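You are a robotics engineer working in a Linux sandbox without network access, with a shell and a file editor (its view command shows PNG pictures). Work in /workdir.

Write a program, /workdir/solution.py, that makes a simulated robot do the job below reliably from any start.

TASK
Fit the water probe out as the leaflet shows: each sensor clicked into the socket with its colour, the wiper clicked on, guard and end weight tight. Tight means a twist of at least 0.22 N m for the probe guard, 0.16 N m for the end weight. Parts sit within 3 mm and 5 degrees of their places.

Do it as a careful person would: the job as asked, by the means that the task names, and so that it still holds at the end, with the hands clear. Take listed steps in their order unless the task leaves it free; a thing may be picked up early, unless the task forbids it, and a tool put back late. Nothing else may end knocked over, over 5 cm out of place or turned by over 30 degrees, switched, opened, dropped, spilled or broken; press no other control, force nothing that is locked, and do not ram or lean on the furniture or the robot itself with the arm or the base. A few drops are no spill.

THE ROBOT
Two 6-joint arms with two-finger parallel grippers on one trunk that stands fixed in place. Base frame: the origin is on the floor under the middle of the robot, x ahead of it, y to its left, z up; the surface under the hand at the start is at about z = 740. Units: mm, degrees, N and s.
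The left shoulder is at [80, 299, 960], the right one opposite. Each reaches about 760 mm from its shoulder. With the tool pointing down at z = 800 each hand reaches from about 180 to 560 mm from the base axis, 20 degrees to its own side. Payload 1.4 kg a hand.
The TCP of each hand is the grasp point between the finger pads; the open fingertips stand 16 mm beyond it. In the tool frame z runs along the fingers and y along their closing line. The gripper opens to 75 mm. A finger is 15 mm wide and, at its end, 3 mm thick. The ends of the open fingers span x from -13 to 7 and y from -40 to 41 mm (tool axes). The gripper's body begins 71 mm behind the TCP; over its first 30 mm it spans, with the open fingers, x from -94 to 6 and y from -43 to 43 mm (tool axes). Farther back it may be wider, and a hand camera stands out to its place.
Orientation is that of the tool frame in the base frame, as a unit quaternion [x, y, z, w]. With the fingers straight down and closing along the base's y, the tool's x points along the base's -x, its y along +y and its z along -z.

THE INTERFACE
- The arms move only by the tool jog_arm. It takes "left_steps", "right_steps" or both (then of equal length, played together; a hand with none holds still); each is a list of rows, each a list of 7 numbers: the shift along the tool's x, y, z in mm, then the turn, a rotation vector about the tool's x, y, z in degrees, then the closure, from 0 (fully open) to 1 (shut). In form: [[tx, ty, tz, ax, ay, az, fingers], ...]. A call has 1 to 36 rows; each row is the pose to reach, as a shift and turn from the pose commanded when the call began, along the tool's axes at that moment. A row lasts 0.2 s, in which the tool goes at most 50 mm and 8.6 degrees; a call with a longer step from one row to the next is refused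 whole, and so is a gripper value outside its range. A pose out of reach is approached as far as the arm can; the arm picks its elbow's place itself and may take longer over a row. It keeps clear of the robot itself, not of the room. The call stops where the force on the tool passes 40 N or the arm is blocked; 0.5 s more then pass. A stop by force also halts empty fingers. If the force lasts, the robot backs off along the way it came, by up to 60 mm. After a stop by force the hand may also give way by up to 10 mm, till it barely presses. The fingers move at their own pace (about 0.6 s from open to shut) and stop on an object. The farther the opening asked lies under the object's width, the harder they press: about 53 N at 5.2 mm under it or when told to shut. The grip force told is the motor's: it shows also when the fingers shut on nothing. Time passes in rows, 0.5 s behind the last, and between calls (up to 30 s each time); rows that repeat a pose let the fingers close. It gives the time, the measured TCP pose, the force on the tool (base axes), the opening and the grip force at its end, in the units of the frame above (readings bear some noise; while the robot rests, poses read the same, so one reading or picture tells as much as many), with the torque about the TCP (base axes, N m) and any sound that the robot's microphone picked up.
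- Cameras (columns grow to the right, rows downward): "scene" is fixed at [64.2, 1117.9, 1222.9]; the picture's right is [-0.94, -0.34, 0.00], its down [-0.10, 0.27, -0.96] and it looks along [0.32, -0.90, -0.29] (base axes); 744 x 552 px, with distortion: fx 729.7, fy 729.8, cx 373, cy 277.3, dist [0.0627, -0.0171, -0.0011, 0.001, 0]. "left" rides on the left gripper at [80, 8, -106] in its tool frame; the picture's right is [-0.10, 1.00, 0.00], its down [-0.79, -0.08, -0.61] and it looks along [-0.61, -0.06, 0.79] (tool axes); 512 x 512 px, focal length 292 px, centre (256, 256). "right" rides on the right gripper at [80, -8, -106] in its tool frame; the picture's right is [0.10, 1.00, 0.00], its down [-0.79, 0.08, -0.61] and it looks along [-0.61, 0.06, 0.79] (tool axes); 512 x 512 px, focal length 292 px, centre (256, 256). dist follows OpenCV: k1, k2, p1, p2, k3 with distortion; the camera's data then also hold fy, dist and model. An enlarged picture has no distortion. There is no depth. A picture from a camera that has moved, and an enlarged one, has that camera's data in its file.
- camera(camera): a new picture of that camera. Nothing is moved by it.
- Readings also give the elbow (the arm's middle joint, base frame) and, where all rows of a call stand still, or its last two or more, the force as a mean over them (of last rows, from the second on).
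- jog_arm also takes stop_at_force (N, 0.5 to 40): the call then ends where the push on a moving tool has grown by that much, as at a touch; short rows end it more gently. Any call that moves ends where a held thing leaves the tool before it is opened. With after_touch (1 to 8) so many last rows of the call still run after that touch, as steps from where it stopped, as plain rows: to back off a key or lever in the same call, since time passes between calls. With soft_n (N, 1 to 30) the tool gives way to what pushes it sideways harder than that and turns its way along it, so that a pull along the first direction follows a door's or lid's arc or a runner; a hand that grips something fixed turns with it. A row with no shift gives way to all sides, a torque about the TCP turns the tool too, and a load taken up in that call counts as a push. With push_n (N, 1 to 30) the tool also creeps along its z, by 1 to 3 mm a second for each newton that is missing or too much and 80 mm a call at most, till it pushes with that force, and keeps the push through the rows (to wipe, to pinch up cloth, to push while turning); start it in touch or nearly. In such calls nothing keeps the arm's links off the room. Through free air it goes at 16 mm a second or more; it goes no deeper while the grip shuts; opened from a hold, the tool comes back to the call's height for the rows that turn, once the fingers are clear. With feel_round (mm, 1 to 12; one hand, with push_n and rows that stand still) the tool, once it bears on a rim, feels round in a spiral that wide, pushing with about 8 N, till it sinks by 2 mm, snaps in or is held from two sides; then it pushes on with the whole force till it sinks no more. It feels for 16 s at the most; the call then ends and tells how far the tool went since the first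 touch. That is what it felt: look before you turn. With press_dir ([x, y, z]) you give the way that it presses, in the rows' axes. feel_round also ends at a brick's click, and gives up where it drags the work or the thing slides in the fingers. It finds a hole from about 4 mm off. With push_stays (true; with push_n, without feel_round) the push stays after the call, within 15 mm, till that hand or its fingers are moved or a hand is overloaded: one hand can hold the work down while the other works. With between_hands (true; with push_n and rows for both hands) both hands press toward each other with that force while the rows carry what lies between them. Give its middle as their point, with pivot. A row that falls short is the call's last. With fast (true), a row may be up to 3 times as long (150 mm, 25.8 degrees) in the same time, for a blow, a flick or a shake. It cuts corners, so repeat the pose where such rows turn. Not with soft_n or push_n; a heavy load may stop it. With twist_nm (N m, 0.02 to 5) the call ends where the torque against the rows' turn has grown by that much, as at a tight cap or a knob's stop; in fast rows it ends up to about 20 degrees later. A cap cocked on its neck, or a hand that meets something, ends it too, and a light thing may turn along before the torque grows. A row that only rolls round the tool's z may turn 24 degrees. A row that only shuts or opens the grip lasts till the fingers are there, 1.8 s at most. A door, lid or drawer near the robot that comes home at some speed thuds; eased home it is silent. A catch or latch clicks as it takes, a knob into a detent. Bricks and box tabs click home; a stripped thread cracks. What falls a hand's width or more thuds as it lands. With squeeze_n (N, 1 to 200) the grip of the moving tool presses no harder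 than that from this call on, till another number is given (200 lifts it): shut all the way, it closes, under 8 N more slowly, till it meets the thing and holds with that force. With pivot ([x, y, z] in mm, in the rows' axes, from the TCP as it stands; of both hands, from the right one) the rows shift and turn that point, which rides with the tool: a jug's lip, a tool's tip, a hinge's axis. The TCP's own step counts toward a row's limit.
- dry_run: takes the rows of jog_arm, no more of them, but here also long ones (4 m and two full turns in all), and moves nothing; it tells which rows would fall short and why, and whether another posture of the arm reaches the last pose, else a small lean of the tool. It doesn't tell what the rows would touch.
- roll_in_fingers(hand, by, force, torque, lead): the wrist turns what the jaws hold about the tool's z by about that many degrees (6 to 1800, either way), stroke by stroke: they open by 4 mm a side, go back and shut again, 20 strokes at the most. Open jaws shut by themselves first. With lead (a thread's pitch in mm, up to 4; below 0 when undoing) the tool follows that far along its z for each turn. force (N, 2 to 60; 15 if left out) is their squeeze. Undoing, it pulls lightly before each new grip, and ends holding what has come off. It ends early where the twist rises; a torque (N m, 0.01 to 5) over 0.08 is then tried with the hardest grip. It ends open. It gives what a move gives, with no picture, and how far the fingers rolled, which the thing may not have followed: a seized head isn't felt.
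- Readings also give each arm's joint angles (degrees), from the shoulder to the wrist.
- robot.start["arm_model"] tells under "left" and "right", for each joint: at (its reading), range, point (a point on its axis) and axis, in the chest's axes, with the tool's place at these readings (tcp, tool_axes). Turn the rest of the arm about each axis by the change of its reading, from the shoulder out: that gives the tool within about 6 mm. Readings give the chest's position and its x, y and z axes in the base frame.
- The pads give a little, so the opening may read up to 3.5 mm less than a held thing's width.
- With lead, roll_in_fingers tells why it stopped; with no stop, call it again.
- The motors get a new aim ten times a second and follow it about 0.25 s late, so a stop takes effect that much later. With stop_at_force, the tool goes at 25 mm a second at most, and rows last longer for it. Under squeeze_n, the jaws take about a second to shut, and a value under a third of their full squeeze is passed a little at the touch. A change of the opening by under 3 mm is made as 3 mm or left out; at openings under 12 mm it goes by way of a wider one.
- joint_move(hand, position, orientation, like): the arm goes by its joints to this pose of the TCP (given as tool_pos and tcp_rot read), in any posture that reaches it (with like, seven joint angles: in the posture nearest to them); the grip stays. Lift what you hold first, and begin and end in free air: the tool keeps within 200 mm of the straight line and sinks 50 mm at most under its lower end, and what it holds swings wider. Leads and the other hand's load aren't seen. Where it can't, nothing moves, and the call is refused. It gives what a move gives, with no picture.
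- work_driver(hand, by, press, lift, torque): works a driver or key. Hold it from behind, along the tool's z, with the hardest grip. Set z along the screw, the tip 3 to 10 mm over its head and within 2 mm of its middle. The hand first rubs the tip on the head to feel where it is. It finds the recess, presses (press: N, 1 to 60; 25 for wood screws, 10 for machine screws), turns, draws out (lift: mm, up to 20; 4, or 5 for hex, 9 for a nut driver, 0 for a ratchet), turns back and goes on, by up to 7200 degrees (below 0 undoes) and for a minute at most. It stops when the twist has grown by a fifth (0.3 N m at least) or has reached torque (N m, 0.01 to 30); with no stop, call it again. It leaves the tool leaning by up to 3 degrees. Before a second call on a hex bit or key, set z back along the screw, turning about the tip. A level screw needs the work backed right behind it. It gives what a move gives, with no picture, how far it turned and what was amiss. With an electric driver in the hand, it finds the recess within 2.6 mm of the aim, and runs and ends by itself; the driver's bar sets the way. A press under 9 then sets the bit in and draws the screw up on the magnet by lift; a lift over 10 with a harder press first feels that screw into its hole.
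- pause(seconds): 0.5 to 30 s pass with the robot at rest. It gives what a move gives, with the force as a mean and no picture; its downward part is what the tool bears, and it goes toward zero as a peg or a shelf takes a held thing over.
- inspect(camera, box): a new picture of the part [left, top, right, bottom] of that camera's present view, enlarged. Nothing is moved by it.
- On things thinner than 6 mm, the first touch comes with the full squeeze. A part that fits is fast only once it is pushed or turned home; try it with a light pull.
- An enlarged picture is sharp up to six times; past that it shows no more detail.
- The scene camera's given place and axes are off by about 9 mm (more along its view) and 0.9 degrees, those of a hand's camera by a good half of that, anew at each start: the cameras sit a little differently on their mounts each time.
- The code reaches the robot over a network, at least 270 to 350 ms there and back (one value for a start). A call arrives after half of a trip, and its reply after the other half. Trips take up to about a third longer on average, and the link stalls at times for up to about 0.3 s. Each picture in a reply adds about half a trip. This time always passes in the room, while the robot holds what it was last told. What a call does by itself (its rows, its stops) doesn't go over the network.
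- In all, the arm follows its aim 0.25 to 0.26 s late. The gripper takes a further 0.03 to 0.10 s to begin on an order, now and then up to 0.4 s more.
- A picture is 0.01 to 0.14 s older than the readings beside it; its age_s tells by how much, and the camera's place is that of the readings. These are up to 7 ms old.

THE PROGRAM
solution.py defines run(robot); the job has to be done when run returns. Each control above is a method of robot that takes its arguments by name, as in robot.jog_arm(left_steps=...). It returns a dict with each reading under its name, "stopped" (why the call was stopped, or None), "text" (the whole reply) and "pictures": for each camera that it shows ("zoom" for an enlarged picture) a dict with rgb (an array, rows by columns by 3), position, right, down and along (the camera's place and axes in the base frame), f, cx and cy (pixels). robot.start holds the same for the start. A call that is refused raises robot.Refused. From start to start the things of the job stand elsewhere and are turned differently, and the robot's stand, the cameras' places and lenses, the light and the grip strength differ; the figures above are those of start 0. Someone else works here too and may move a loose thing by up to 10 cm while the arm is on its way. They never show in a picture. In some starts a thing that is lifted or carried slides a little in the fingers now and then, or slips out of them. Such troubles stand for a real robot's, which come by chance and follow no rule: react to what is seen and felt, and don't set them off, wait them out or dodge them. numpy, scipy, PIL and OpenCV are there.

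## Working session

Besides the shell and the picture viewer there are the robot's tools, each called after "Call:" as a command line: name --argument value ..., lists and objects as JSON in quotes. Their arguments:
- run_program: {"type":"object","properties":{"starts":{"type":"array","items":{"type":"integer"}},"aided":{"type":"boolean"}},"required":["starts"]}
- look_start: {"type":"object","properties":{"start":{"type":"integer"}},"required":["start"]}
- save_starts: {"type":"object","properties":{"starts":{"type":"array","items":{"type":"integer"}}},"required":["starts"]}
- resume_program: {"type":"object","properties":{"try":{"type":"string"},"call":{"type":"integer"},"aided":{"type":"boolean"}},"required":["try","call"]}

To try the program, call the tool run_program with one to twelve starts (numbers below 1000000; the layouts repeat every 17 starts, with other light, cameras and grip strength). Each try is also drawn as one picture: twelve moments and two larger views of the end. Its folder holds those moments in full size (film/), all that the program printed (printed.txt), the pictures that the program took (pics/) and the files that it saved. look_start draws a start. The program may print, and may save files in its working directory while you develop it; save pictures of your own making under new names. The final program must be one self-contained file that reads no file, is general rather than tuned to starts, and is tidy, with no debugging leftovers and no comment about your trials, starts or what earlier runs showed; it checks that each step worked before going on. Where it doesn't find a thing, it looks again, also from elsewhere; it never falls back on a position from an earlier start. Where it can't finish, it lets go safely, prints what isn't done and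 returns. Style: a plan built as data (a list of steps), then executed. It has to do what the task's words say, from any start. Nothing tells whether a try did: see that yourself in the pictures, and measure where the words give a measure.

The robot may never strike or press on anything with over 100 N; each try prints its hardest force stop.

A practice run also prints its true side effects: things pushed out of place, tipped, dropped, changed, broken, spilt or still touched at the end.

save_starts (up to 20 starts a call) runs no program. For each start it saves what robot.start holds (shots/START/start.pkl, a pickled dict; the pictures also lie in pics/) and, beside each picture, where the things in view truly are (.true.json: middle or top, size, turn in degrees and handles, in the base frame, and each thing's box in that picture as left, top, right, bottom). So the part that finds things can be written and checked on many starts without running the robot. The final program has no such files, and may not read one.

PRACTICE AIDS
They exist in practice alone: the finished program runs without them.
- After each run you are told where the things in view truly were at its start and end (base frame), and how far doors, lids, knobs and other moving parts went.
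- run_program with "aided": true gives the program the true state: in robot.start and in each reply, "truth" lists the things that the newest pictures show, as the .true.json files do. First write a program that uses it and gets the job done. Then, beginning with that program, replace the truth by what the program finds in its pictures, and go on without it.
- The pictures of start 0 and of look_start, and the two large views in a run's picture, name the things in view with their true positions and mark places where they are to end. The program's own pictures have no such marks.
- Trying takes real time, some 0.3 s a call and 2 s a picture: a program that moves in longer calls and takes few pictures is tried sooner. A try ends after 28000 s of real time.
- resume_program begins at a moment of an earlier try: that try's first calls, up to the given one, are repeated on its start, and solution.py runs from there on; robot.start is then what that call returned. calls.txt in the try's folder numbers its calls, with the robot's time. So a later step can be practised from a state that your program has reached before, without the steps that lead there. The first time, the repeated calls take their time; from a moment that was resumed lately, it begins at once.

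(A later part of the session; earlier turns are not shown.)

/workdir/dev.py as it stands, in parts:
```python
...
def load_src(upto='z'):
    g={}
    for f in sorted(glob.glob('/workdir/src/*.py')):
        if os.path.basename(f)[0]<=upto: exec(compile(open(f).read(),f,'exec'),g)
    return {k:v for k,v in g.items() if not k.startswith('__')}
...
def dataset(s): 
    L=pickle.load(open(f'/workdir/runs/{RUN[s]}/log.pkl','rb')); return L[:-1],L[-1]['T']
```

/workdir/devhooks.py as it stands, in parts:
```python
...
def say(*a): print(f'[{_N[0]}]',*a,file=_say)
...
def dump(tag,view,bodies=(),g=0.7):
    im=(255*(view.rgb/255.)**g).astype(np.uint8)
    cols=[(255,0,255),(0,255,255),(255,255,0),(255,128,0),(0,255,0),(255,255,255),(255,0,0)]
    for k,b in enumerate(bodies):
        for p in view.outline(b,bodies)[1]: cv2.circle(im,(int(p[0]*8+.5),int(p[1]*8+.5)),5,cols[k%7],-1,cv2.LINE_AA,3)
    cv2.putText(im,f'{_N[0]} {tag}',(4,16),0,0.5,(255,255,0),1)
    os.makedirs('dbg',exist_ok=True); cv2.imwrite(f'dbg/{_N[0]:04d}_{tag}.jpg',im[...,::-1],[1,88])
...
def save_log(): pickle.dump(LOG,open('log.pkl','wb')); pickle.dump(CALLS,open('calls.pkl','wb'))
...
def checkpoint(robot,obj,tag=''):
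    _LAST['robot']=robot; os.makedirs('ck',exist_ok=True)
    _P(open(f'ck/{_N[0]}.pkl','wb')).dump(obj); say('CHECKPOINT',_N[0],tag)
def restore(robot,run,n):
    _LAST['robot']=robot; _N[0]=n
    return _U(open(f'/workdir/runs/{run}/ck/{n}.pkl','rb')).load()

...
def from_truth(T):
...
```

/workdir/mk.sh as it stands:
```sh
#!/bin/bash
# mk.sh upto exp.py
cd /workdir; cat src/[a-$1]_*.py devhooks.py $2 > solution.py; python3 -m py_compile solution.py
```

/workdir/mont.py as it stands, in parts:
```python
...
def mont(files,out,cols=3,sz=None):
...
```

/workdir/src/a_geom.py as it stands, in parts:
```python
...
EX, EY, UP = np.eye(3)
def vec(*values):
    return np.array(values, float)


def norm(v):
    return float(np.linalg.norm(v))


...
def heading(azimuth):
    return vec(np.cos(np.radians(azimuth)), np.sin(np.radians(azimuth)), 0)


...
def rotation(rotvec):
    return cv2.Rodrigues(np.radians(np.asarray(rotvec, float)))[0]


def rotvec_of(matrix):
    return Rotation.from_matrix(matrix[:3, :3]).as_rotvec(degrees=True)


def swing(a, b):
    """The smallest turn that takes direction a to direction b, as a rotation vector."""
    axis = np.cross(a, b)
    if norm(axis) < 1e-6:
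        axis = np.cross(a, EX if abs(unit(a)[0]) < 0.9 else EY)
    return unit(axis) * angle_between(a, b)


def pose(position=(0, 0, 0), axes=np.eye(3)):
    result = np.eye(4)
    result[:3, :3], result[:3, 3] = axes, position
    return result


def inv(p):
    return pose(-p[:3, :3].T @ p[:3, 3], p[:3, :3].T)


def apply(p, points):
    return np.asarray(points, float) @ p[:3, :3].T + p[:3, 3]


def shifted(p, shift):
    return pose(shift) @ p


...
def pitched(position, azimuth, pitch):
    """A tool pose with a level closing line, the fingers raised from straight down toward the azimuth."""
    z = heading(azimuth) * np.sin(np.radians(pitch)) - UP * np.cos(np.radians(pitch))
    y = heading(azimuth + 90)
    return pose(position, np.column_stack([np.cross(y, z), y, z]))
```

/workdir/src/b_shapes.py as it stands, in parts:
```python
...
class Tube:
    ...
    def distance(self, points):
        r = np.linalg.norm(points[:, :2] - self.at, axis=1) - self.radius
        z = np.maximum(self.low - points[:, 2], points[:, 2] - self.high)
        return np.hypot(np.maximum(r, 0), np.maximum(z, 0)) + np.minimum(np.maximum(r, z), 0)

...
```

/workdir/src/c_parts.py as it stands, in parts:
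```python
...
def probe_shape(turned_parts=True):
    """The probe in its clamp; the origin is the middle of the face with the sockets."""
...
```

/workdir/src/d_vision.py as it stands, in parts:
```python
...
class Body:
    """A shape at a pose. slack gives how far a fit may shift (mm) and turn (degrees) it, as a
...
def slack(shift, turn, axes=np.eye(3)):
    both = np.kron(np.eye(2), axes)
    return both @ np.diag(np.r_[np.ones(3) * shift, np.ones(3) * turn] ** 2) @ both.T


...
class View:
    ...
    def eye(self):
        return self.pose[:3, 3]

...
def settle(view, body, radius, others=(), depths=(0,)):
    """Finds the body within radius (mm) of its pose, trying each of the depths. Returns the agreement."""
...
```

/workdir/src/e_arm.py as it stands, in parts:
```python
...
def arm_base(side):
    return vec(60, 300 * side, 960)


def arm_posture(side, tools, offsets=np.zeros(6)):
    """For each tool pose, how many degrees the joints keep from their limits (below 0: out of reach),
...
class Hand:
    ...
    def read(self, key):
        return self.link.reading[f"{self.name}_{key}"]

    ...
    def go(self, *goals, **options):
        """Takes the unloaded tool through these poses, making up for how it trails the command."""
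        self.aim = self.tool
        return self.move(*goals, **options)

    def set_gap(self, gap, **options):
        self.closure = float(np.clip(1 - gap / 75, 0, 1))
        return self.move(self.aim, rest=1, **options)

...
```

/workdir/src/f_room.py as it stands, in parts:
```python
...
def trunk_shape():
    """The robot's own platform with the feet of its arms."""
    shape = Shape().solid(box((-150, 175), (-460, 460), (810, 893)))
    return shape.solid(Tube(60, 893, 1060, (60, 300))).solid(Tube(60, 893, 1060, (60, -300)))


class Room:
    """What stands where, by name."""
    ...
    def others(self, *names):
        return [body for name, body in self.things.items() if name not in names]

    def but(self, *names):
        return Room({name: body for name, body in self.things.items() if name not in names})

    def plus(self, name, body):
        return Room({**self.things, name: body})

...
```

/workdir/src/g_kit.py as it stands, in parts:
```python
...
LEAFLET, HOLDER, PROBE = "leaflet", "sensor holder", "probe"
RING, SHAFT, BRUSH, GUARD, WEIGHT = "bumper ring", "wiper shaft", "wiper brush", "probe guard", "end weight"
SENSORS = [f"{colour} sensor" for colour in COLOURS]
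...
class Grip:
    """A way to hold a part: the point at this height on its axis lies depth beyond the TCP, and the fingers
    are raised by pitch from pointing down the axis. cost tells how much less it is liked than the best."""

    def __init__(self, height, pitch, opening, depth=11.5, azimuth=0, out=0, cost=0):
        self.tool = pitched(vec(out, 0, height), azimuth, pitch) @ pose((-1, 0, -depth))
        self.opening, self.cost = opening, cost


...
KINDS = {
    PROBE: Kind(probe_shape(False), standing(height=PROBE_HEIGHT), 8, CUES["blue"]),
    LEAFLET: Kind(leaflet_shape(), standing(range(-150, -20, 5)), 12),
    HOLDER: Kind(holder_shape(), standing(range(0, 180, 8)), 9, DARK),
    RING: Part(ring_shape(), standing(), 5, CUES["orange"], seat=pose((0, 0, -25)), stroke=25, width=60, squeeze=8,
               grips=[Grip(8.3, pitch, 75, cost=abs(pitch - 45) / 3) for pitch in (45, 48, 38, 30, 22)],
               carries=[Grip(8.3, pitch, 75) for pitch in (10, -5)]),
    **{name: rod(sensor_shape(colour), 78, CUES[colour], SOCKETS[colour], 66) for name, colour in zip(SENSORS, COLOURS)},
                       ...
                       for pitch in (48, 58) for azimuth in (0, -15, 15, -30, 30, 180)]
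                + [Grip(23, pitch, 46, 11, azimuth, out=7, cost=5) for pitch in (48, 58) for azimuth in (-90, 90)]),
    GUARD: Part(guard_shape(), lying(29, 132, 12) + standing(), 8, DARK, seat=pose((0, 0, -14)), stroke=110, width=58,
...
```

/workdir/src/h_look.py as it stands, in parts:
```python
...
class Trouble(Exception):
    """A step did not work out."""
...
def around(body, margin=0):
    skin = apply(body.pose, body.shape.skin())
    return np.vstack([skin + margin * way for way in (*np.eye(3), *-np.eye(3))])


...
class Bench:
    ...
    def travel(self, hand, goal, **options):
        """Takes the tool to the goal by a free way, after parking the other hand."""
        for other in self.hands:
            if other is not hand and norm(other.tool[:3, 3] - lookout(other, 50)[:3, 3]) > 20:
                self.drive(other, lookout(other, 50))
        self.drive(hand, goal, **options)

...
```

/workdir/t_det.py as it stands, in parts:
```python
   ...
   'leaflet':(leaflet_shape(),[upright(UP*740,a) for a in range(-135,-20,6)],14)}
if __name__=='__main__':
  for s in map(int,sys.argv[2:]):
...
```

```bash
cd /workdir && cat > src/i_plan.py <<'E'


# ------------------------------------------------------------------ choosing hands and grips

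class Choice:
    """A hand, a grip and the tool pose that takes it, with how comfortable that is."""

    def __init__(self, ease, hand, grip, tool):
        self.ease, self.hand, self.grip, self.tool = ease, hand, grip, tool


def backed(tools, back, lift):
    """Tool poses drawn back along the level part of the fingers, and lifted."""
    tools = np.array(tools)
    tools[..., :3, 3] += lift * UP - back * tools[..., :3, 2] * (1, 1, 0)
    return tools


def best_of(choices):
    return max((choice for choice in choices if choice.ease > 0), key=lambda choice: choice.ease, default=None)


def holding(room, hand, name, at, grip, lifts=(0, 30, 60)):
    """The best way for this hand to hold the part with this grip at a pose, and to go up from there."""
    part = KINDS[name]
    tools = np.array([at @ spin @ grip.tool for spin in part.spins])
    spare = arm_posture(hand.side, tools, hand.offsets)[0]
    tools = tools[(spare > 3) & (abs(tools[:, 2, 1]) < 0.3)]
    if not len(tools):
        return Choice(-99, hand, grip, None)
    ease = room.plus(name, Body(part.shape, at)).ease(hand, tools, grip.opening) - 30 * abs(tools[:, 2, 1])
    for lift in lifts[1:]:
        if ease.max() > 0:
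            ease[ease > 0] = np.minimum(ease[ease > 0], room.but(name).ease(hand, backed(tools[ease > 0], 0, lift), grip.opening))
    return Choice(ease.max(), hand, grip, tools[ease.argmax()])


def seating(room, hand, name, grip):
    part = KINDS[name]
    return holding(room, hand, name, room.things[PROBE].pose @ part.seat, grip, (0, part.stroke / 2, part.stroke + 15))


def picks(room, hands, name, at):
    """The ways to take the part from this pose that also let it be fitted."""
    for hand in hands:
        for grip in KINDS[name].grips:
            choice = holding(room, hand, name, at, grip)
            if choice.ease > 0:
                choice.ease = min(choice.ease, seating(room, hand, name, grip).ease)
                choice.ease *= 1 - grip.cost / 30
                yield choice
E
cat > t_plan.py <<'E'
from dev import *
import time
G=load_src('i'); exec(open('devhooks.py').read().split("TN=")[1].join(["TN=",""]),G); globals().update(G)
class H:
    def __init__(s,side): s.side=side; s.offsets=np.array([0,.3,.5,1.5,1.5,2,0,0]); s.name='LR'[side<0]
hands=[H(1),H(-1)]
LF={0:(806,-15,-101)}
def room_of(s):
    L,T=dataset(s); R=Room({'trunk':Body(trunk_shape(),pose()),PROBE:Body(probe_shape(),L[0]['probe']),**from_truth(T)})
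    return R
if __name__=='__main__':
  for s in range(17):
    R=room_of(s); out=[]; t0=time.time()
    for n in (RING,*sorted(SENSORS,key=lambda n:-norm((R.things[PROBE].pose@KINDS[n].seat)[:3,3]-arm_base(1))),SHAFT,BRUSH,GUARD,WEIGHT):
        c=best_of(picks(R,hands,n,R.things[n].pose))
        out.append(n.split()[n not in SENSORS][:3]+':'+(f'{c.hand.name}{KINDS[n].grips.index(c.grip)}/{c.ease:.0f}' if c else '--'))
        R.things[n]=Body(KINDS[n].shape,R.things[PROBE].pose@KINDS[n].seat)
    print(s,*out,round(time.time()-t0,1))
E
python3 t_plan.py
```

```text
0 rin:L0/30 gre:L0/30 yel:L0/30 red:L0/30 blu:L0/17 sha:L1/26 bru:R11/30 gua:R2/29 wei:L0/30 0.7
1 rin:L0/30 gre:L0/30 yel:L0/30 red:L0/30 blu:L0/17 sha:R0/26 bru:L4/27 gua:R7/23 wei:R0/30 0.6
2 rin:R0/30 gre:L0/30 yel:L0/30 red:L0/30 blu:L0/17 sha:L0/26 bru:L4/27 gua:R2/28 wei:L0/30 0.5
3 rin:L0/30 gre:L0/30 yel:L0/30 red:L0/30 blu:L0/17 sha:R1/26 bru:R5/30 gua:-- wei:L0/30 0.7
4 rin:R0/30 gre:L0/30 yel:L0/30 red:L0/30 blu:L0/17 sha:L1/26 bru:L2/29 gua:R3/24 wei:R1/29 0.7
5 rin:R0/30 gre:L0/30 yel:L0/30 red:L0/30 blu:L0/17 sha:L1/26 bru:L2/29 gua:-- wei:L0/30 0.7
6 rin:L1/23 gre:L0/30 yel:L0/30 red:L0/30 blu:L0/17 sha:R1/26 bru:L4/27 gua:L5/9 wei:R0/30 0.6
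7 rin:R0/30 gre:L0/30 yel:L0/30 red:L0/30 blu:L0/17 sha:L1/26 bru:R11/30 gua:R3/23 wei:L0/30 0.7
8 rin:L0/30 gre:L0/30 yel:L0/30 red:L0/30 blu:L0/17 sha:L1/26 bru:L0/30 gua:-- wei:R0/30 0.7
9 rin:L0/30 gre:L0/30 yel:L0/30 red:L0/30 blu:L0/17 sha:L1/26 bru:L4/27 gua:-- wei:R1/29 0.7
10 rin:L0/30 gre:L0/30 yel:L0/30 red:L0/30 blu:L0/17 sha:L1/26 bru:L2/29 gua:-- wei:L0/30 0.5
11 rin:-- gre:L0/30 yel:L2/27 red:L0/30 blu:L0/17 sha:R0/26 bru:L4/27 gua:-- wei:R0/30 0.4
12 rin:R0/30 gre:L0/30 yel:L2/27 red:L0/30 blu:L0/17 sha:R1/26 bru:L10/27 gua:R3/20 wei:R0/30 0.6
13 rin:L0/30 gre:L0/30 yel:L0/30 red:L0/30 blu:L0/17 sha:L1/26 bru:L2/29 gua:R2/21 wei:R0/30 0.7
14 rin:L0/30 gre:L0/30 yel:L0/30 red:L0/30 blu:L0/17 sha:L1/26 bru:L0/30 gua:L6/20 wei:L0/30 0.6
15 rin:R0/30 gre:L0/30 yel:L0/30 red:L0/30 blu:L0/17 sha:L1/26 bru:L4/27 gua:-- wei:L1/29 0.5
16 rin:R0/30 gre:L0/30 yel:L2/27 red:L0/30 blu:L0/17 sha:R1/26 bru:L10/27 gua:R2/28 wei:R0/30 0.7
```

```bash
cd /workdir && cat > src/j_handle.py <<'E'


# ------------------------------------------------------------------ picking up and bringing to the probe

class Handler(Bench):
    """Picks parts up and carries them."""

    def reach(self, hand, goal, within=0.8, tries=3, **options):
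        """A short move, repeated for what the joints' friction leaves undone."""
        stopped = hand.go(goal, stride=12, **options)
        for _ in range(tries - 1):
            if stopped or norm(hand.tool[:3, 3] - goal[:3, 3]) < within:
                break
            stopped = hand.go(goal, **options)
        return stopped

    def look_at(self, hand, name, radius):
        """Measures a thing anew within radius (mm) of its place. Returns whether it is there."""
        thing = self.things[name]
        view = hand.view(around(thing, radius / 2))
        view.blockers += self.room.others(name)
        seen = Body(thing.shape, thing.pose, slack(radius / 2, (1.5, 1.5, radius / 2)))
        score = settle(view, seen, radius, depths=(-radius / 2, 0, radius / 2))
        dump(name.replace(" ", "_"), view, [seen]); say("look", name, round(score, 2), seen.pose[:3, 3], (seen.pose - thing.pose)[:3, 3], rotvec_of(seen.pose @ inv(thing.pose)))  # DEV
        if score > 0.55:
            thing.pose = seen.pose
        return score > 0.55

    def look_at_load(self, hand, radius=3):
        """Measures how the load sits in the fingers. Returns whether it is there."""
        part, tool = KINDS[hand.load], hand.tool
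        seen = Body(part.shape, tool @ hand.held)
        view = hand.view(around(seen))
        view.blockers += self.room.others()
        lever = np.eye(6)
        lever[:3, 3:] = np.radians(np.cross(np.eye(3), seen.pose[:3, 3] - tool[:3, 3]).T)
        seen.slack = lever @ slack((radius / 3, 0.3, radius / 3), (0.8, radius, 0.8), tool[:3, :3]) @ lever.T
        score = settle(view, seen, radius)
        dump("load", view, [seen]); say("load", round(score, 2), (inv(tool) @ seen.pose - hand.held)[:3, 3], rotvec_of(inv(tool) @ seen.pose @ inv(hand.held)))  # DEV
        if score > 0.5:
            hand.held = inv(tool) @ seen.pose
        return score > 0.5

    def pick(self, name, choice):
        hand, grip, part = choice.hand, choice.grip, KINDS[name]
        hand.closure = 1 - grip.opening / 75
        for radius, back, lift in ((25, 45, 60), (6, 25, 15)):
            self.travel(hand, backed(choice.tool, back, lift))
            before = self.things[name].pose
            if not self.look_at(hand, name, radius):
                raise Trouble(f"the {name} is not where it was")
            choice = holding(self.room, hand, name, self.things[name].pose, grip)
        self.reach(hand, choice.tool)
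        hand.set_gap(0, squeeze_n=part.squeeze)
        say("gripped", hand.gap, (inv(choice.tool) @ hand.tool)[:3, 3])  # DEV
        hand.load, hand.held = name, inv(hand.tool) @ self.things.pop(name).pose
        hand.held[1, 3] -= (hand.held @ grip.tool)[1, 3] * 0 + apply(hand.held, (0, 0, grip.tool[2, 3]))[1]
        hand.go(shifted(hand.tool, 40 * UP), stride=10)
        self.look_at_load(hand)

    def see_probe(self, hand, radius=5):
        """The probe's pose as this hand sees it from where it is."""
        probe = self.things[PROBE]
        seen = Body(probe.shape, probe.pose, slack(radius, 0.4))
        view = hand.view(apply(probe.pose, [30 * heading(a) + z * UP for a in range(0, 360, 45) for z in (-30, 0)]))
        view.blockers += self.room.others(PROBE)
        if hand.load:
            view.blockers.append(Body(KINDS[hand.load].shape, hand.tool @ hand.held))
        score = settle(view, seen, radius)
        dump("socket", view, [seen]); say("see probe", round(score, 2), (seen.pose - probe.pose)[:3, 3], rotvec_of(seen.pose @ inv(probe.pose)))  # DEV
        return seen.pose

    def tool_for(self, hand, at):
        """The tool pose, turned least from the present one, that brings the load to this pose."""
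        now = hand.tool @ hand.held
        if len(KINDS[hand.load].spins) > 1:
            at = pose(at[:3, 3], rotation(swing(now[:3, 2], at[:3, 2])) @ now[:3, :3])
        return at @ inv(hand.held)
E
cat > exp10.py <<'E'

def begin(robot,run,n,cls):
    B=restore(robot,run,n); B.__class__=cls
    for k,b in B.things.items():
        if k in KINDS and k!=PROBE: b.shape=KINDS[k].shape
    return B
def run(robot):
    B=begin(robot,'013_start17',26,Handler)
    try:
        B.things.update(from_truth(pickle.load(open('/workdir/runs/013_start17/log.pkl','rb'))[-1]['T']))
        c=best_of(picks(B.room,B.hands,RING,B.things[RING].pose)); h=c.hand
        B.pick(RING,c)
        s=seating(B.room,h,RING,c.grip)
        B.travel(h,shifted(s.tool,45*UP))
        B.look_at_load(h); P=B.see_probe(h)
        B.reach(h,B.tool_for(h,P@pose((0,0,5))))
        B.look_at_load(h); P=B.see_probe(h)
        checkpoint(robot,B)
        for z in (2,-1,-4,-8,-12,-16,-20,-24,-27,-30):
            h.go(B.tool_for(h,P@pose((0,0,z))),stride=2); say(z,(inv(P)@h.tool@h.held)[:3,3],h.force)
        B.look_at_load(h,6)
        h.set_gap(75); h.go(backed(h.tool,20,30)); 
        B.things[RING]=Body(KINDS[RING].shape,P@KINDS[RING].seat); h.load=None
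        B.look_at(h,RING,10); P=B.see_probe(h); say((inv(P)@B.things[RING].pose)[:3,3])
        checkpoint(robot,B)
    except Exception: say(traceback.format_exc())
    save_log()
E
./mk.sh j exp10.py; grep CHECK runs/013_start17/say.txt; cat mont.py
```

```text
[26] CHECKPOINT 26 
import sys
from PIL import Image, ImageDraw
def mont(files,out,cols=3,sz=None):
    ims=[Image.open(f).convert('RGB') for f in files]
    if sz: ims=[i.resize((int(i.width*sz/max(i.size)),int(i.height*sz/max(i.size))),Image.LANCZOS) for i in ims]
    w=max(i.width for i in ims);h=max(i.height for i in ims)
    rows=(len(ims)+cols-1)//cols
    M=Image.new('RGB',(w*cols,h*rows))
    for k,i in enumerate(ims):
        M.paste(i,((k%cols)*w,(k//cols)*h))
        ImageDraw.Draw(M).text(((k%cols)*w+3,(k//cols)*h+3),'/'.join(files[k].split('/')[-3:]),fill=(255,255,0))
    M.save(out)
if __name__=='__main__':
    out=sys.argv[1];cols=int(sys.argv[2]);sz=int(sys.argv[3])
    mont(sys.argv[4:],out,cols,sz or None)
```

Call:
resume_program --try "013_start17" --call 26 --aided true

```text
start 17: the program ran to its end; ended at 96 s after 32 calls; force stops 1, the hardest at 43 N; side effects: none; picture: runs/015_start17/film.png
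truly, at the start (base frame, mm): bumper ring middle [564.0, 150.0, 745.0], turned 98.0 degrees; green oxygen sensor middle [425.0, 318.0, 783.0], turned -117.0 degrees; blue acidity sensor middle [409.0, 286.0, 783.0], turned -117.0 degrees; yellow turbidity sensor middle [392.0, 254.0, 783.0], turned -117.0 degrees; red conductivity sensor middle [376.0, 222.0, 783.0], turned -117.0 degrees; wiper shaft middle [360.0, 190.0, 795.0], turned -117.0 degrees; wiper brush middle [338.0, 148.0, 780.0], turned -117.0 degrees; probe guard middle [498.0, -343.0, 769.0], turned -101.0 degrees; end weight middle [432.0, -19.0, 750.0], turned 49.0 degrees; sensor holder middle [382.0, 234.0, 765.0], turned -117.0 degrees; funnel lid middle [535.0, 505.0, 753.0], turned -90.0 degrees; silicone bung middle [470.0, 565.0, 753.0], turned -90.0 degrees
truly, at the end (base frame, mm): bumper ring middle [628.0, -376.0, 770.0], turned 112.0 degrees; green oxygen sensor middle [425.0, 318.0, 783.0], turned -117.0 degrees; blue acidity sensor middle [409.0, 286.0, 783.0], turned -117.0 degrees; yellow turbidity sensor middle [392.0, 254.0, 783.0], turned -117.0 degrees; red conductivity sensor middle [376.0, 222.0, 783.0], turned -117.0 degrees; wiper shaft middle [360.0, 190.0, 795.0], turned -117.0 degrees; wiper brush middle [338.0, 148.0, 780.0], turned -117.0 degrees; probe guard middle [498.0, -343.0, 769.0], turned -101.0 degrees; end weight middle [432.0, -19.0, 750.0], turned 49.0 degrees; sensor holder middle [382.0, 234.0, 765.0], turned -117.0 degrees; probe leaflet middle [806.0, -15.0, 873.0], turned -101.0 degrees
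```

```bash
cd /workdir && cut -c1-200 runs/015_start17/say.txt; python3 mont.py /tmp/o.png 3 420 runs/015_start17/dbg/*.jpg
```

```text
[27]   r t48.0 [ 195.93 -462.17 1074.54] n19 err [ 0.95 -1.3  -0.46] [-0.03  0.06 -0.1 ] F[-1.8, 2.0, -4.0] T[0.0, 0.05, -0.11] gap 75.1/0.0  
[28]   l t52.9 [556.43 188.4  817.35] n20 err [-2.11 -0.47  0.21] [0.18 0.28 0.25] F[-10.1, -0.7, 1.1] T[0.04, -0.05, 0.01] gap 75.1/0.1  
[29] look bumper ring 0.98 [568.82 146.32 736.76] [ 4.82 -3.68 -3.24] [ 0.46 -0.05  0.  ]
[30]   l t55.0 [570.69 169.46 770.5 ] n2 err [ 1.03 -1.67  1.55] [-0.31 -0.29 -0.01] F[-11.0, -0.3, 1.0] T[-0.01, 0.0, -0.01] gap 75.1/0.1  
[31] look bumper ring 0.93 [567.75 145.32 736.98] [-1.07 -1.    0.22] [-0.13  0.04  0.  ]
[32]   l t57.0 [568.51 153.45 754.1 ] n2 err [ 0.5   0.81 -0.06] [-0.27  0.08 -0.19] F[-0.5, -0.8, 1.6] T[0.04, 0.06, -0.01] gap 75.1/0.1  
[33]   l t58.0 [567.91 152.54 753.51] n1 err [-0.09 -0.1  -0.65] [-0.09 -0.1  -0.21] F[6.1, 2.1, 0.9] T[-0.06, 0.09, -0.09] gap 75.1/0.1  
[34]   l t62.5 [567.73 152.74 753.44] n2 err [-0.28  0.1  -0.72] [-0.19 -0.29 -0.04] F[1.9, 0.8, 1.5] T[0.03, -0.03, -0.02] gap 31.1/5.8 {'squeeze_n': 8} 
[34] gripped 31.1 [ 0.57 -0.28  0.44]
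[35]   l t64.1 [567.02 151.7  790.88] n4 err [-0.71 -1.04 -2.56] [ 0.46  0.26 -0.02] F[0.2, 0.1, -1.9] T[0.0, -0.03, 0.01] gap 31.1/5.7  
[36] load 0.2 [-0.13  0.95 -0.23] [-0.01  0.7   0.01]
[37]   l t67.7 [517.08  13.07 890.05] n10 err [ 0.59 -0.11  2.91] [-0.27 -0.08 -0.3 ] F[-9.7, 3.4, -1.2] T[-0.08, -0.08, 0.0] gap 31.1/5.9  
[38] load 0.22 [-0.09 -0.94 -0.36] [-0.07  0.82  0.07]
[39] see probe 0.87 [-2.79 -1.42 -1.19] [-0.04 -0.2  -0.24]
[40]   l t70.1 [512.8   12.43 869.16] n2 err [-0.87  0.57 -1.07] [ 0.06  0.31 -0.05] F[9.6, -3.1, -0.3] T[0.04, 0.11, 0.02] gap 31.1/5.2  
[41]   l t71.2 [513.59  11.63 869.77] n1 err [-0.08 -0.23 -0.46] [0.1  0.11 0.29] F[4.6, -1.9, -0.3] T[-0.01, 0.0, -0.05] gap 31.1/6.1  
[42] load 0.27 [-0.12  2.59 -0.18] [-0.1   0.68  0.11]
[43] see probe 0.6 [-2.71 -1.77 -0.23] [-0.03 -0.14 -0.  ]
[43] CHECKPOINT 43 
[44]   l t73.4 [514.29  11.64 868.68] n1 err [0.54 0.12 0.49] [ 0.07 -0.07  0.14] F[2.6, -0.4, 0.0] T[0.01, 0.04, 0.0] gap 31.1/5.5  
[44] 2 [ 0.14 -0.58  2.48] [ 2.6 -0.4  0. ]
[45]   l t74.7 [513.69  11.64 865.89] n2 err [-0.04  0.13  0.7 ] [-0.11 -0.1  -0.07] F[1.6, -0.4, 0.1] T[-0.04, 0.06, -0.06] gap 31.1/5.5  
[45] -1 [ 0.09  0.02 -0.28] [ 1.6 -0.4  0.1]
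[46]   l t75.9 [513.59  11.55 864.49] n2 err [-0.16  0.03  2.3 ] [-0.19 -0.03 -0.03] F[0.4, 0.9, 4.2] T[0.06, 0.08, -0.05] gap 31.1/7.2  
[46] -4 [-0.02  0.15 -1.68] [0.4 0.9 4.2]
[47]   l t77.6 [513.48  11.39 863.61] n4 err [-0.28 -0.12  5.42] [-0.88  0.35  0.1 ] F[-2.4, 3.6, 9.8] T[0.09, 0.0, -0.1] gap 31.1/6.0  
[47] -8 [-0.38  0.35 -2.47] [-2.4  3.6  9.8]
[48]   l t79.5 [514.07  10.69 861.51] n5 err [ 0.31 -0.82  7.32] [-0.99  0.25 -0.05] F[1.5, 7.0, 19.0] T[0.04, 0.27, -0.19] gap 28.5/10.4  
[48] -12 [-1.1  -0.26 -4.55] [ 1.5  7.  19. ]
[49]   l t81.5 [515.7    6.25 859.58] n6 err [ 1.92 -5.25  9.39] [-2.4   0.13 -0.23] F[-0.2, 10.3, 25.4] T[-0.01, 0.29, -0.25] gap 28.9/10.7  
[49] -16 [-5.93 -1.9  -6.29] [-0.2 10.3 25.4]
[50]   l t84.0 [513.42   7.14 852.03] n8 err [-0.4  -4.37  5.84] [-2.12  0.51 -0.16] F[-4.5, 12.5, 27.9] T[-0.22, 0.27, -0.24] gap 28.9/10.8  
[50] -20 [ -4.98   0.53 -13.88] [-4.5 12.5 27.9]
[51]   l t86.0 [512.53   7.54 850.34] n6 err [-1.32 -3.96  8.15] [-2.3   0.48 -0.08] F[-0.4, 11.1, 34.6] T[-0.14, 0.42, -0.2] gap 28.9/10.9  
[51] -24 [ -4.63   1.43 -15.53] [-0.4 11.1 34.6]
[52]   l t87.4 [512.25   2.55 861.95] n6 err [-1.61 -8.95 22.76] [-4.62  1.06 -0.26] F[-4.0, 3.6, 9.2] T[0.0, 0.14, 0.0] gap 28.5/9.9  stops so far: 1, the hardest at 43 N | stopped in row 3 (left han
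[52] -27 [-10.27   1.85  -3.57] [-4.   3.6  9.2]
[53]   l t91.0 [510.85   2.57 856.11] n14 err [-3.05 -8.93 19.92] [-4.99  1.75 -0.46] F[-1.5, 9.5, 27.1] T[-0.08, 0.38, -0.21] gap 28.9/10.1  stops so far: 1, the hardest at 43 N
[53] -30 [-10.35   3.52  -9.35] [-1.5  9.5 27.1]
[54] load 0.35 [2.03 1.16 2.05] [-0.32 -1.04  0.28]
[55]   l t93.2 [492.06   4.25 855.67] n2 err [-21.84  -7.25  19.48] [-4.74  6.32 -1.28] F[-10.6, 12.8, 30.4] T[-0.21, -1.16, 0.37] gap 73.3/0.0  stops so far: 1, the hardest at 43 N
[56]   l t94.5 [495.26  10.22 864.88] n2 err [  1.28  -9.31 -20.79] [ 0.94 -3.01 -1.24] F[-3.7, -4.4, 2.2] T[-0.21, -0.03, -0.25] gap 74.4/0.1  stops so far: 1, the hardest at 43 N
[57] look bumper ring 0.18 [516.65   7.78 825.11] [2.83 3.81 0.34] [-0.12 -0.   -0.  ]
[58] see probe 0.88 [ 1.21  3.85 -2.08] [ 0.53 -0.35 -0.  ]
[58] [ -5.86   3.97 -23.07]
[58] CHECKPOINT 58 
```

View /tmp/o.png

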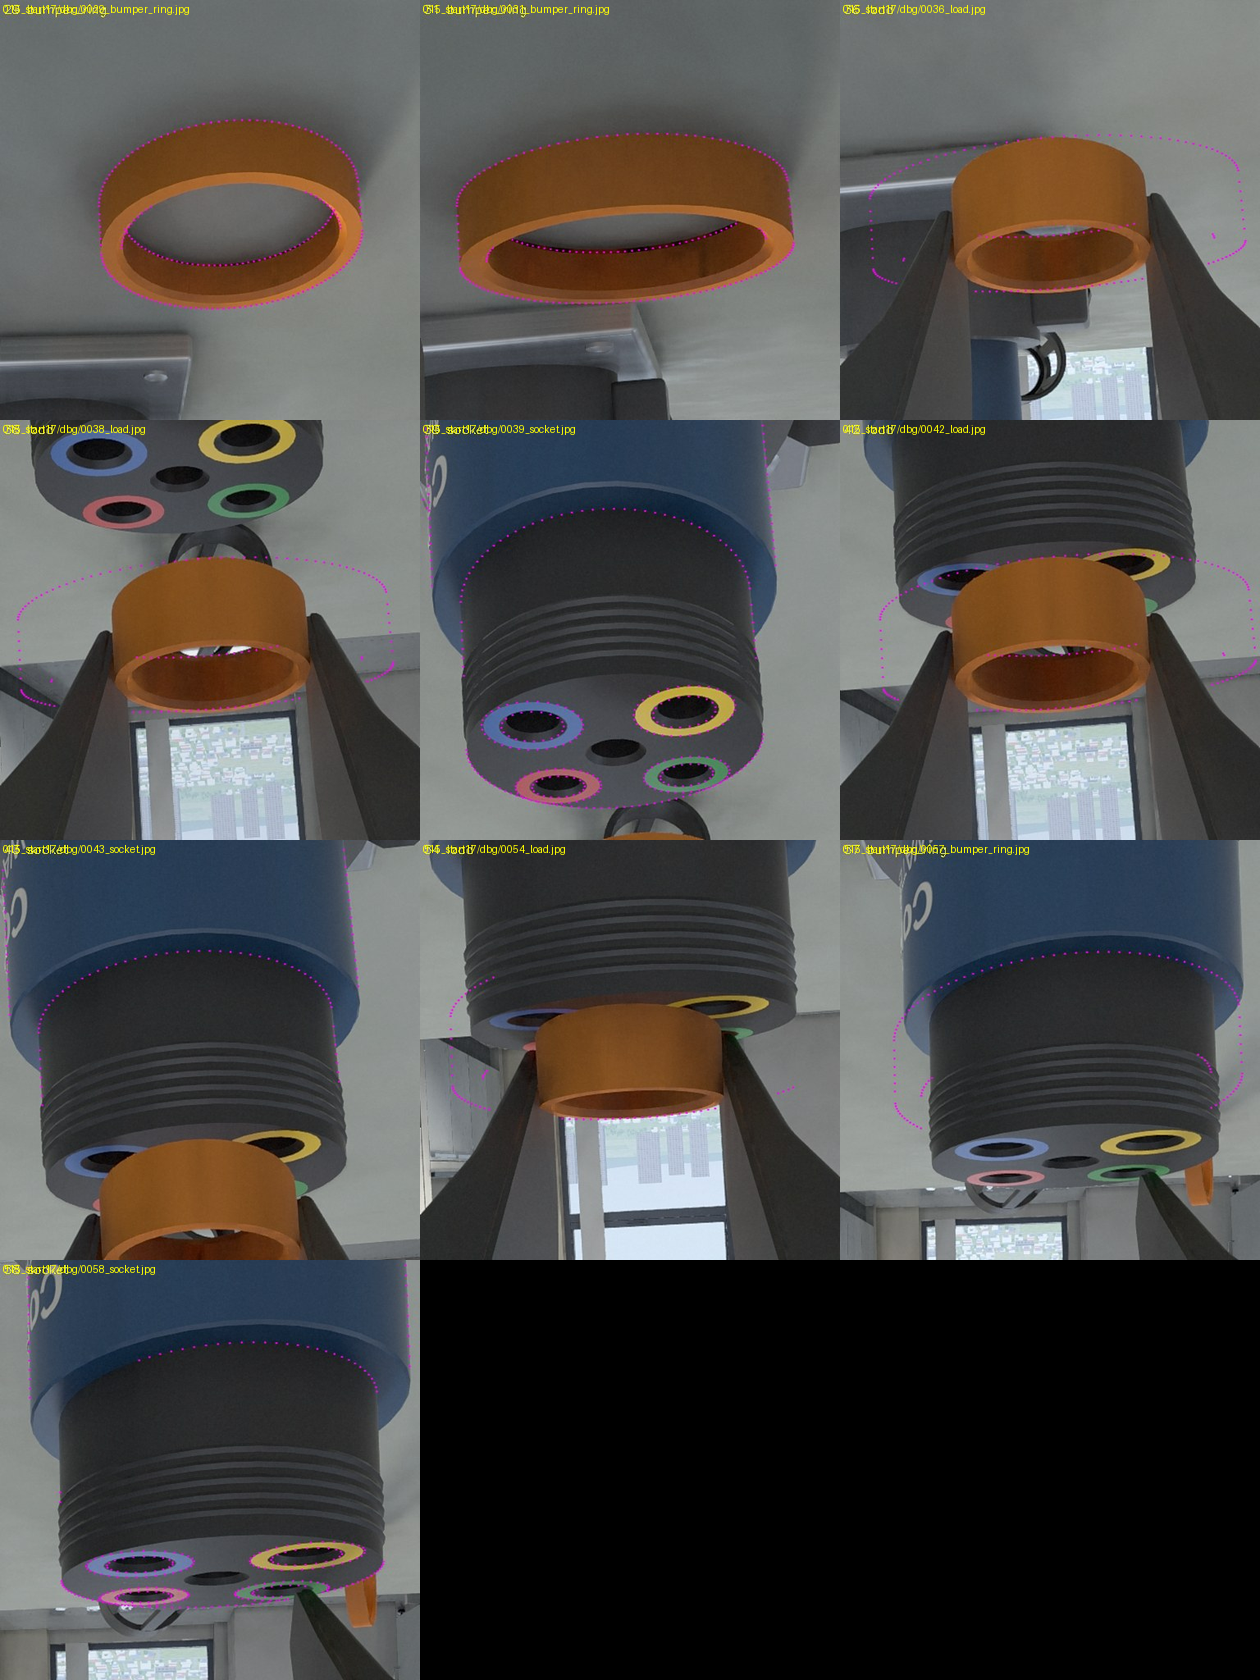

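```bash
cd /workdir && python3 - <<'E'
p='src/b_shapes.py'; s=open(p).read()
s=s.replace('''        r = np.linalg.norm(points[:, :2] - self.at, axis=1) - self.radius
''','''        r = np.linalg.norm(points[:, :2] - self.at, axis=1)
        r = np.maximum(r - self.radius, self.bore - r if self.bore else -np.inf)
''')
open(p,'w').write(s)
p='src/g_kit.py'; s=open(p).read()
s=s.replace('''    """A way to hold a part: the point at this height on its axis lies depth beyond the TCP, and the fingers
    are raised by pitch from pointing down the axis. cost tells how much less it is liked than the best."""

    def __init__(self, height, pitch, opening, depth=11.5, azimuth=0, out=0, cost=0):
        self.tool = pitched(vec(out, 0, height), azimuth, pitch) @ pose((-1, 0, -depth))
''','''    """A way to hold a part: its point at this height, over the spot (x, y), lies between the pads, depth beyond
    the TCP. The fingers are raised by pitch from pointing down its axis. cost ranks the grips."""

    def __init__(self, height, pitch, opening, depth=11.5, azimuth=0, spot=(0, 0), cost=0):
        self.tool = pitched(vec(*spot, height), azimuth, pitch) @ pose((-1, 0, -depth))
''')
s=s.replace("out=7, cost=5","spot=(7, 0), cost=5")
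s=s.replace('''seat=pose((0, 0, -25)), stroke=25, width=60, squeeze=8,
               grips=[Grip(8.3, pitch, 75, cost=abs(pitch - 45) / 3) for pitch in (45, 48, 38, 30, 22)],
               carries=[Grip(8.3, pitch, 75) for pitch in (10, -5)]),''','''seat=pose((0, 0, -4)), stroke=4, width=4.7, squeeze=25,
               grips=[Grip(11.3, pitch, 22, spot=(0, side * 27.6), cost=abs(pitch - 45) / 3)
                      for pitch in (45, 50, 35) for side in (-1, 1)]),''')
open(p,'w').write(s)
p='src/j_handle.py'; s=open(p).read()
s=s.replace('''        hand.load, hand.held = name, inv(hand.tool) @ self.things.pop(name).pose
        hand.held[1, 3] -= (hand.held @ grip.tool)[1, 3] * 0 + apply(hand.held, (0, 0, grip.tool[2, 3]))[1]
''','''        miss = (inv(hand.tool) @ choice.tool)[:3, 3] * (1, 0, 1)
        hand.load, hand.held = name, shifted(inv(choice.tool) @ self.things.pop(name).pose, miss)
''')
open(p,'w').write(s)
p='exp10.py'; s=open(p).read()
s=s[:s.index("        for z in (2,")]+'''        for z in (2,-1,-3,-4.5):
            h.go(B.tool_for(h,P@pose((0,0,z))),stride=2); say(z,(inv(P)@h.tool@h.held)[:3,3],h.force)
        B.look_at_load(h,3)
        h.set_gap(14,squeeze_n=200); h.go(backed(h.tool,0,25)); 
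        B.things[RING]=Body(KINDS[RING].shape,P@pose((0,0,-15))); h.load=None
        B.look_at(h,RING,16); say((inv(P)@B.things[RING].pose)[:3,3])
        checkpoint(robot,B)
    except Exception: say(traceback.format_exc())
    save_log()
'''
open(p,'w').write(s)
E
./mk.sh j exp10.py
cat > sh.sh <<'E'
#!/bin/bash
# sh.sh [cols size glob]: log of the newest run, and a montage of its debug pictures
cd /workdir; r=$(ls -d runs/* | tail -1); sed -E 's/ +/ /g; s/\[ /[/g; s/ \]/]/g' $r/say.txt | grep -E "${4:-.}" | cut -c1-175
python3 mont.py /tmp/o.png ${1:-4} ${2:-340} $r/dbg/${3:-*}.jpg
E
chmod +x sh.sh; sed -i "s/ImageDraw.Draw(M).text.*/pass/" mont.py
```

```text
(no output)
```

Call:
resume_program --try "013_start17" --call 26 --aided true

```text
start 17: the program ran to its end; ended at 82 s after 27 calls; force stops 0; side effects: none; picture: runs/016_start17/film.png
truly, at the start (base frame, mm): bumper ring middle [564.0, 150.0, 745.0], turned 98.0 degrees; green oxygen sensor middle [425.0, 318.0, 783.0], turned -117.0 degrees; blue acidity sensor middle [409.0, 286.0, 783.0], turned -117.0 degrees; yellow turbidity sensor middle [392.0, 254.0, 783.0], turned -117.0 degrees; red conductivity sensor middle [376.0, 222.0, 783.0], turned -117.0 degrees; wiper shaft middle [360.0, 190.0, 795.0], turned -117.0 degrees; wiper brush middle [338.0, 148.0, 780.0], turned -117.0 degrees; probe guard middle [498.0, -343.0, 769.0], turned -101.0 degrees; end weight middle [432.0, -19.0, 750.0], turned 49.0 degrees; sensor holder middle [382.0, 234.0, 765.0], turned -117.0 degrees; funnel lid middle [535.0, 505.0, 753.0], turned -90.0 degrees; silicone bung middle [470.0, 565.0, 753.0], turned -90.0 degrees
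truly, at the end (base frame, mm): bumper ring middle [510.0, 10.0, 830.0], turned 94.0 degrees; green oxygen sensor middle [425.0, 318.0, 783.0], turned -117.0 degrees; blue acidity sensor middle [409.0, 286.0, 783.0], turned -117.0 degrees; yellow turbidity sensor middle [392.0, 254.0, 783.0], turned -117.0 degrees; red conductivity sensor middle [376.0, 222.0, 783.0], turned -117.0 degrees; wiper shaft middle [360.0, 190.0, 795.0], turned -117.0 degrees; wiper brush middle [338.0, 148.0, 780.0], turned -117.0 degrees; probe guard middle [498.0, -343.0, 769.0], turned -101.0 degrees; end weight middle [432.0, -19.0, 750.0], turned 49.0 degrees; sensor holder middle [382.0, 234.0, 765.0], turned -117.0 degrees; probe leaflet middle [806.0, -15.0, 873.0], turned -101.0 degrees
```

```bash
cd /workdir && ./sh.sh
```

```text
[27] r t47.8 [196.41 -461.87 1074.32] n19 err [1.43 -1. -0.68] [0.12 -0.4 -0.05] F[-0.1, 0.3, -0.2] T[-0.04, 0.0, -0.12] gap 75.1/0.0 
[28] l t52.9 [535.36 182.05 822.46] n21 err [-2.16 -0.48 1.17] [-0.12 0.04 0.15] F[-9.1, 0.3, 0.1] T[0.03, -0.05, 0.0] gap 22.2/0.1 
[29] look bumper ring 0.98 [568.64 145.57 737.11] [4.64 -4.43 -2.89] [0.3 -0.03 0.]
[30] l t55.1 [542.9 164.21 774.09] n2 err [1.17 -2.21 0.68] [-0.03 0.12 -0.13] F[-9.1, 1.7, 0.7] T[-0.02, 0.04, -0.05] gap 22.2/0.1 
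[31] look bumper ring 1.0 [568.39 144.64 737.15] [-0.25 -0.92 0.04] [0.09 -0.03 -0.]
[32] l t57.0 [540.85 151.83 757.29] n2 err [-0.13 0.59 -1.17] [-0.31 0.2 -0.07] F[-9.1, 1.6, 2.7] T[-0.04, 0.0, -0.04] gap 22.2/0.1 
[33] l t58.1 [540.16 152.81 756.39] n1 err [-0.82 1.57 -2.07] [0.02 -0.03 -0.26] F[5.2, 0.6, -1.2] T[-0.02, 0.05, -0.02] gap 22.2/0.0 
[34] l t59.1 [541.93 151. 759.08] n1 err [0.95 -0.23 0.63] [0.38 -0.03 0.24] F[-2.1, 0.8, -0.8] T[0.0, -0.06, -0.02] gap 22.2/0.1 
[35] l t61.9 [541.93 150.81 759.29] n2 err [0.95 -0.43 0.84] [0.2 -0.01 0.32] F[-0.6, 0.0, 0.7] T[0.02, -0.03, -0.02] gap 3.3/26.5 {'squeeze_n': 25} 
[35] gripped 3.3 [-0.8 0.97 -0.47]
[36] l t63.5 [540.94 151.2 799.31] n4 err [-1. 0.39 0.01] [-0.08 0.08 -0.02] F[3.5, -0.6, -1.1] T[0.0, -0.02, 0.0] gap 3.3/27.2 
[37] load 1.0 [1.03 -0.63 -0.7] [1.09 -0.18 -1.08]
[38] l t66.8 [489.79 15.08 914.37] n9 err [-0.53 -1.27 2.08] [-0.02 -0.38 0.13] F[-6.9, 3.3, -3.1] T[-0.06, -0.07, -0.03] gap 3.3/26.7 
[39] load 1.0 [0.11 -0.05 0.09] [0.22 0.08 -0.21]
[40] see probe 0.91 [-2.04 0.98 -1.24] [0.12 -0.09 -0.28]
[41] l t69.7 [487.33 16.57 872.78] n4 err [-0.58 1.05 -2.39] [0.15 0.42 -0.17] F[10.0, -4.4, 0.4] T[0.04, 0.1, -0.01] gap 3.3/26.4 
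[42] l t70.7 [489.02 15.47 875.53] n1 err [1.1 -0.05 0.36] [0.03 -0.16 -0.16] F[11.7, -4.5, -0.2] T[-0.01, 0.1, -0.02] gap 3.3/26.7 
[43] l t71.8 [487.03 15.28 874.56] n1 err [-0.88 -0.25 -0.61] [-0.14 -0.02 0.21] F[10.1, -4.3, -0.8] T[0.02, 0.06, -0.05] gap 3.3/26.8 
[44] load 0.99 [0.16 -0.06 0.11] [0.12 -0.18 -0.09]
[45] see probe 0.84 [-2.87 -1.98 0.32] [-0.25 -0.26 -0.33]
[45] CHECKPOINT 45 
[46] l t74.3 [487.38 11.86 875.28] n2 err [0.42 -0.64 1.55] [0.09 -0.05 -0.13] F[5.2, -1.1, 0.0] T[0.03, 0.05, -0.07] gap 3.3/26.7 
[46] 2 [-0.67 -0.43 3.56] [5.2 -1.1 0.]
[47] l t75.8 [486.89 12.25 870.56] n3 err [-0.1 -0.29 -0.16] [0.17 0.03 -0.02] F[2.2, -0.3, 1.6] T[-0.04, 0.01, -0.04] gap 3.3/26.7 
[47] -1 [-0.24 0.12 -1.2] [2.2 -0.3 1.6]
[48] l t76.8 [487.29 12.25 869.46] n1 err [0.28 -0.29 0.74] [0.17 0.03 0.] F[-0.6, 0.8, 1.5] T[0.0, 0.04, -0.01] gap 3.3/26.2 
[48] -3 [-0.23 -0.28 -2.3] [-0.6 0.8 1.5]
[49] l t78.0 [487.52 13.47 866.] n2 err [0.51 0.94 -1.23] [-0.27 0.02 0.17] F[5.4, -1.5, 2.2] T[0.08, -0.02, 0.02] gap 3.3/26.3 
[49] -4.5 [0.93 -0.51 -5.7] [5.4 -1.5 2.2]
[50] load 0.99 [0.07 -0. 0.02] [0.09 0. -0.1]
[51] l t80.5 [487.32 13.38 866.3] n2 err [0.31 0.84 -0.93] [-0.34 0.11 0.15] F[0.6, -0.2, -0.2] T[-0.01, 0.03, -0.02] gap 14.4/0.2 {'squeeze_n': 200} 
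[52] l t81.5 [486. 13.27 889.63] n1 err [-1.32 -0.1 -1.66] [-0. -0.05 -0.15] F[-2.4, 0.6, -2.4] T[-0.09, -0.05, -0.04] gap 14.4/0.1 
[53] look bumper ring 0.91 [513.73 4.35 825.14] [0.08 0.64 -10.18] [-0.16 0.02 -0.02]
[53] [0.68 -0.03 -25.18]
[53] CHECKPOINT 53 
```

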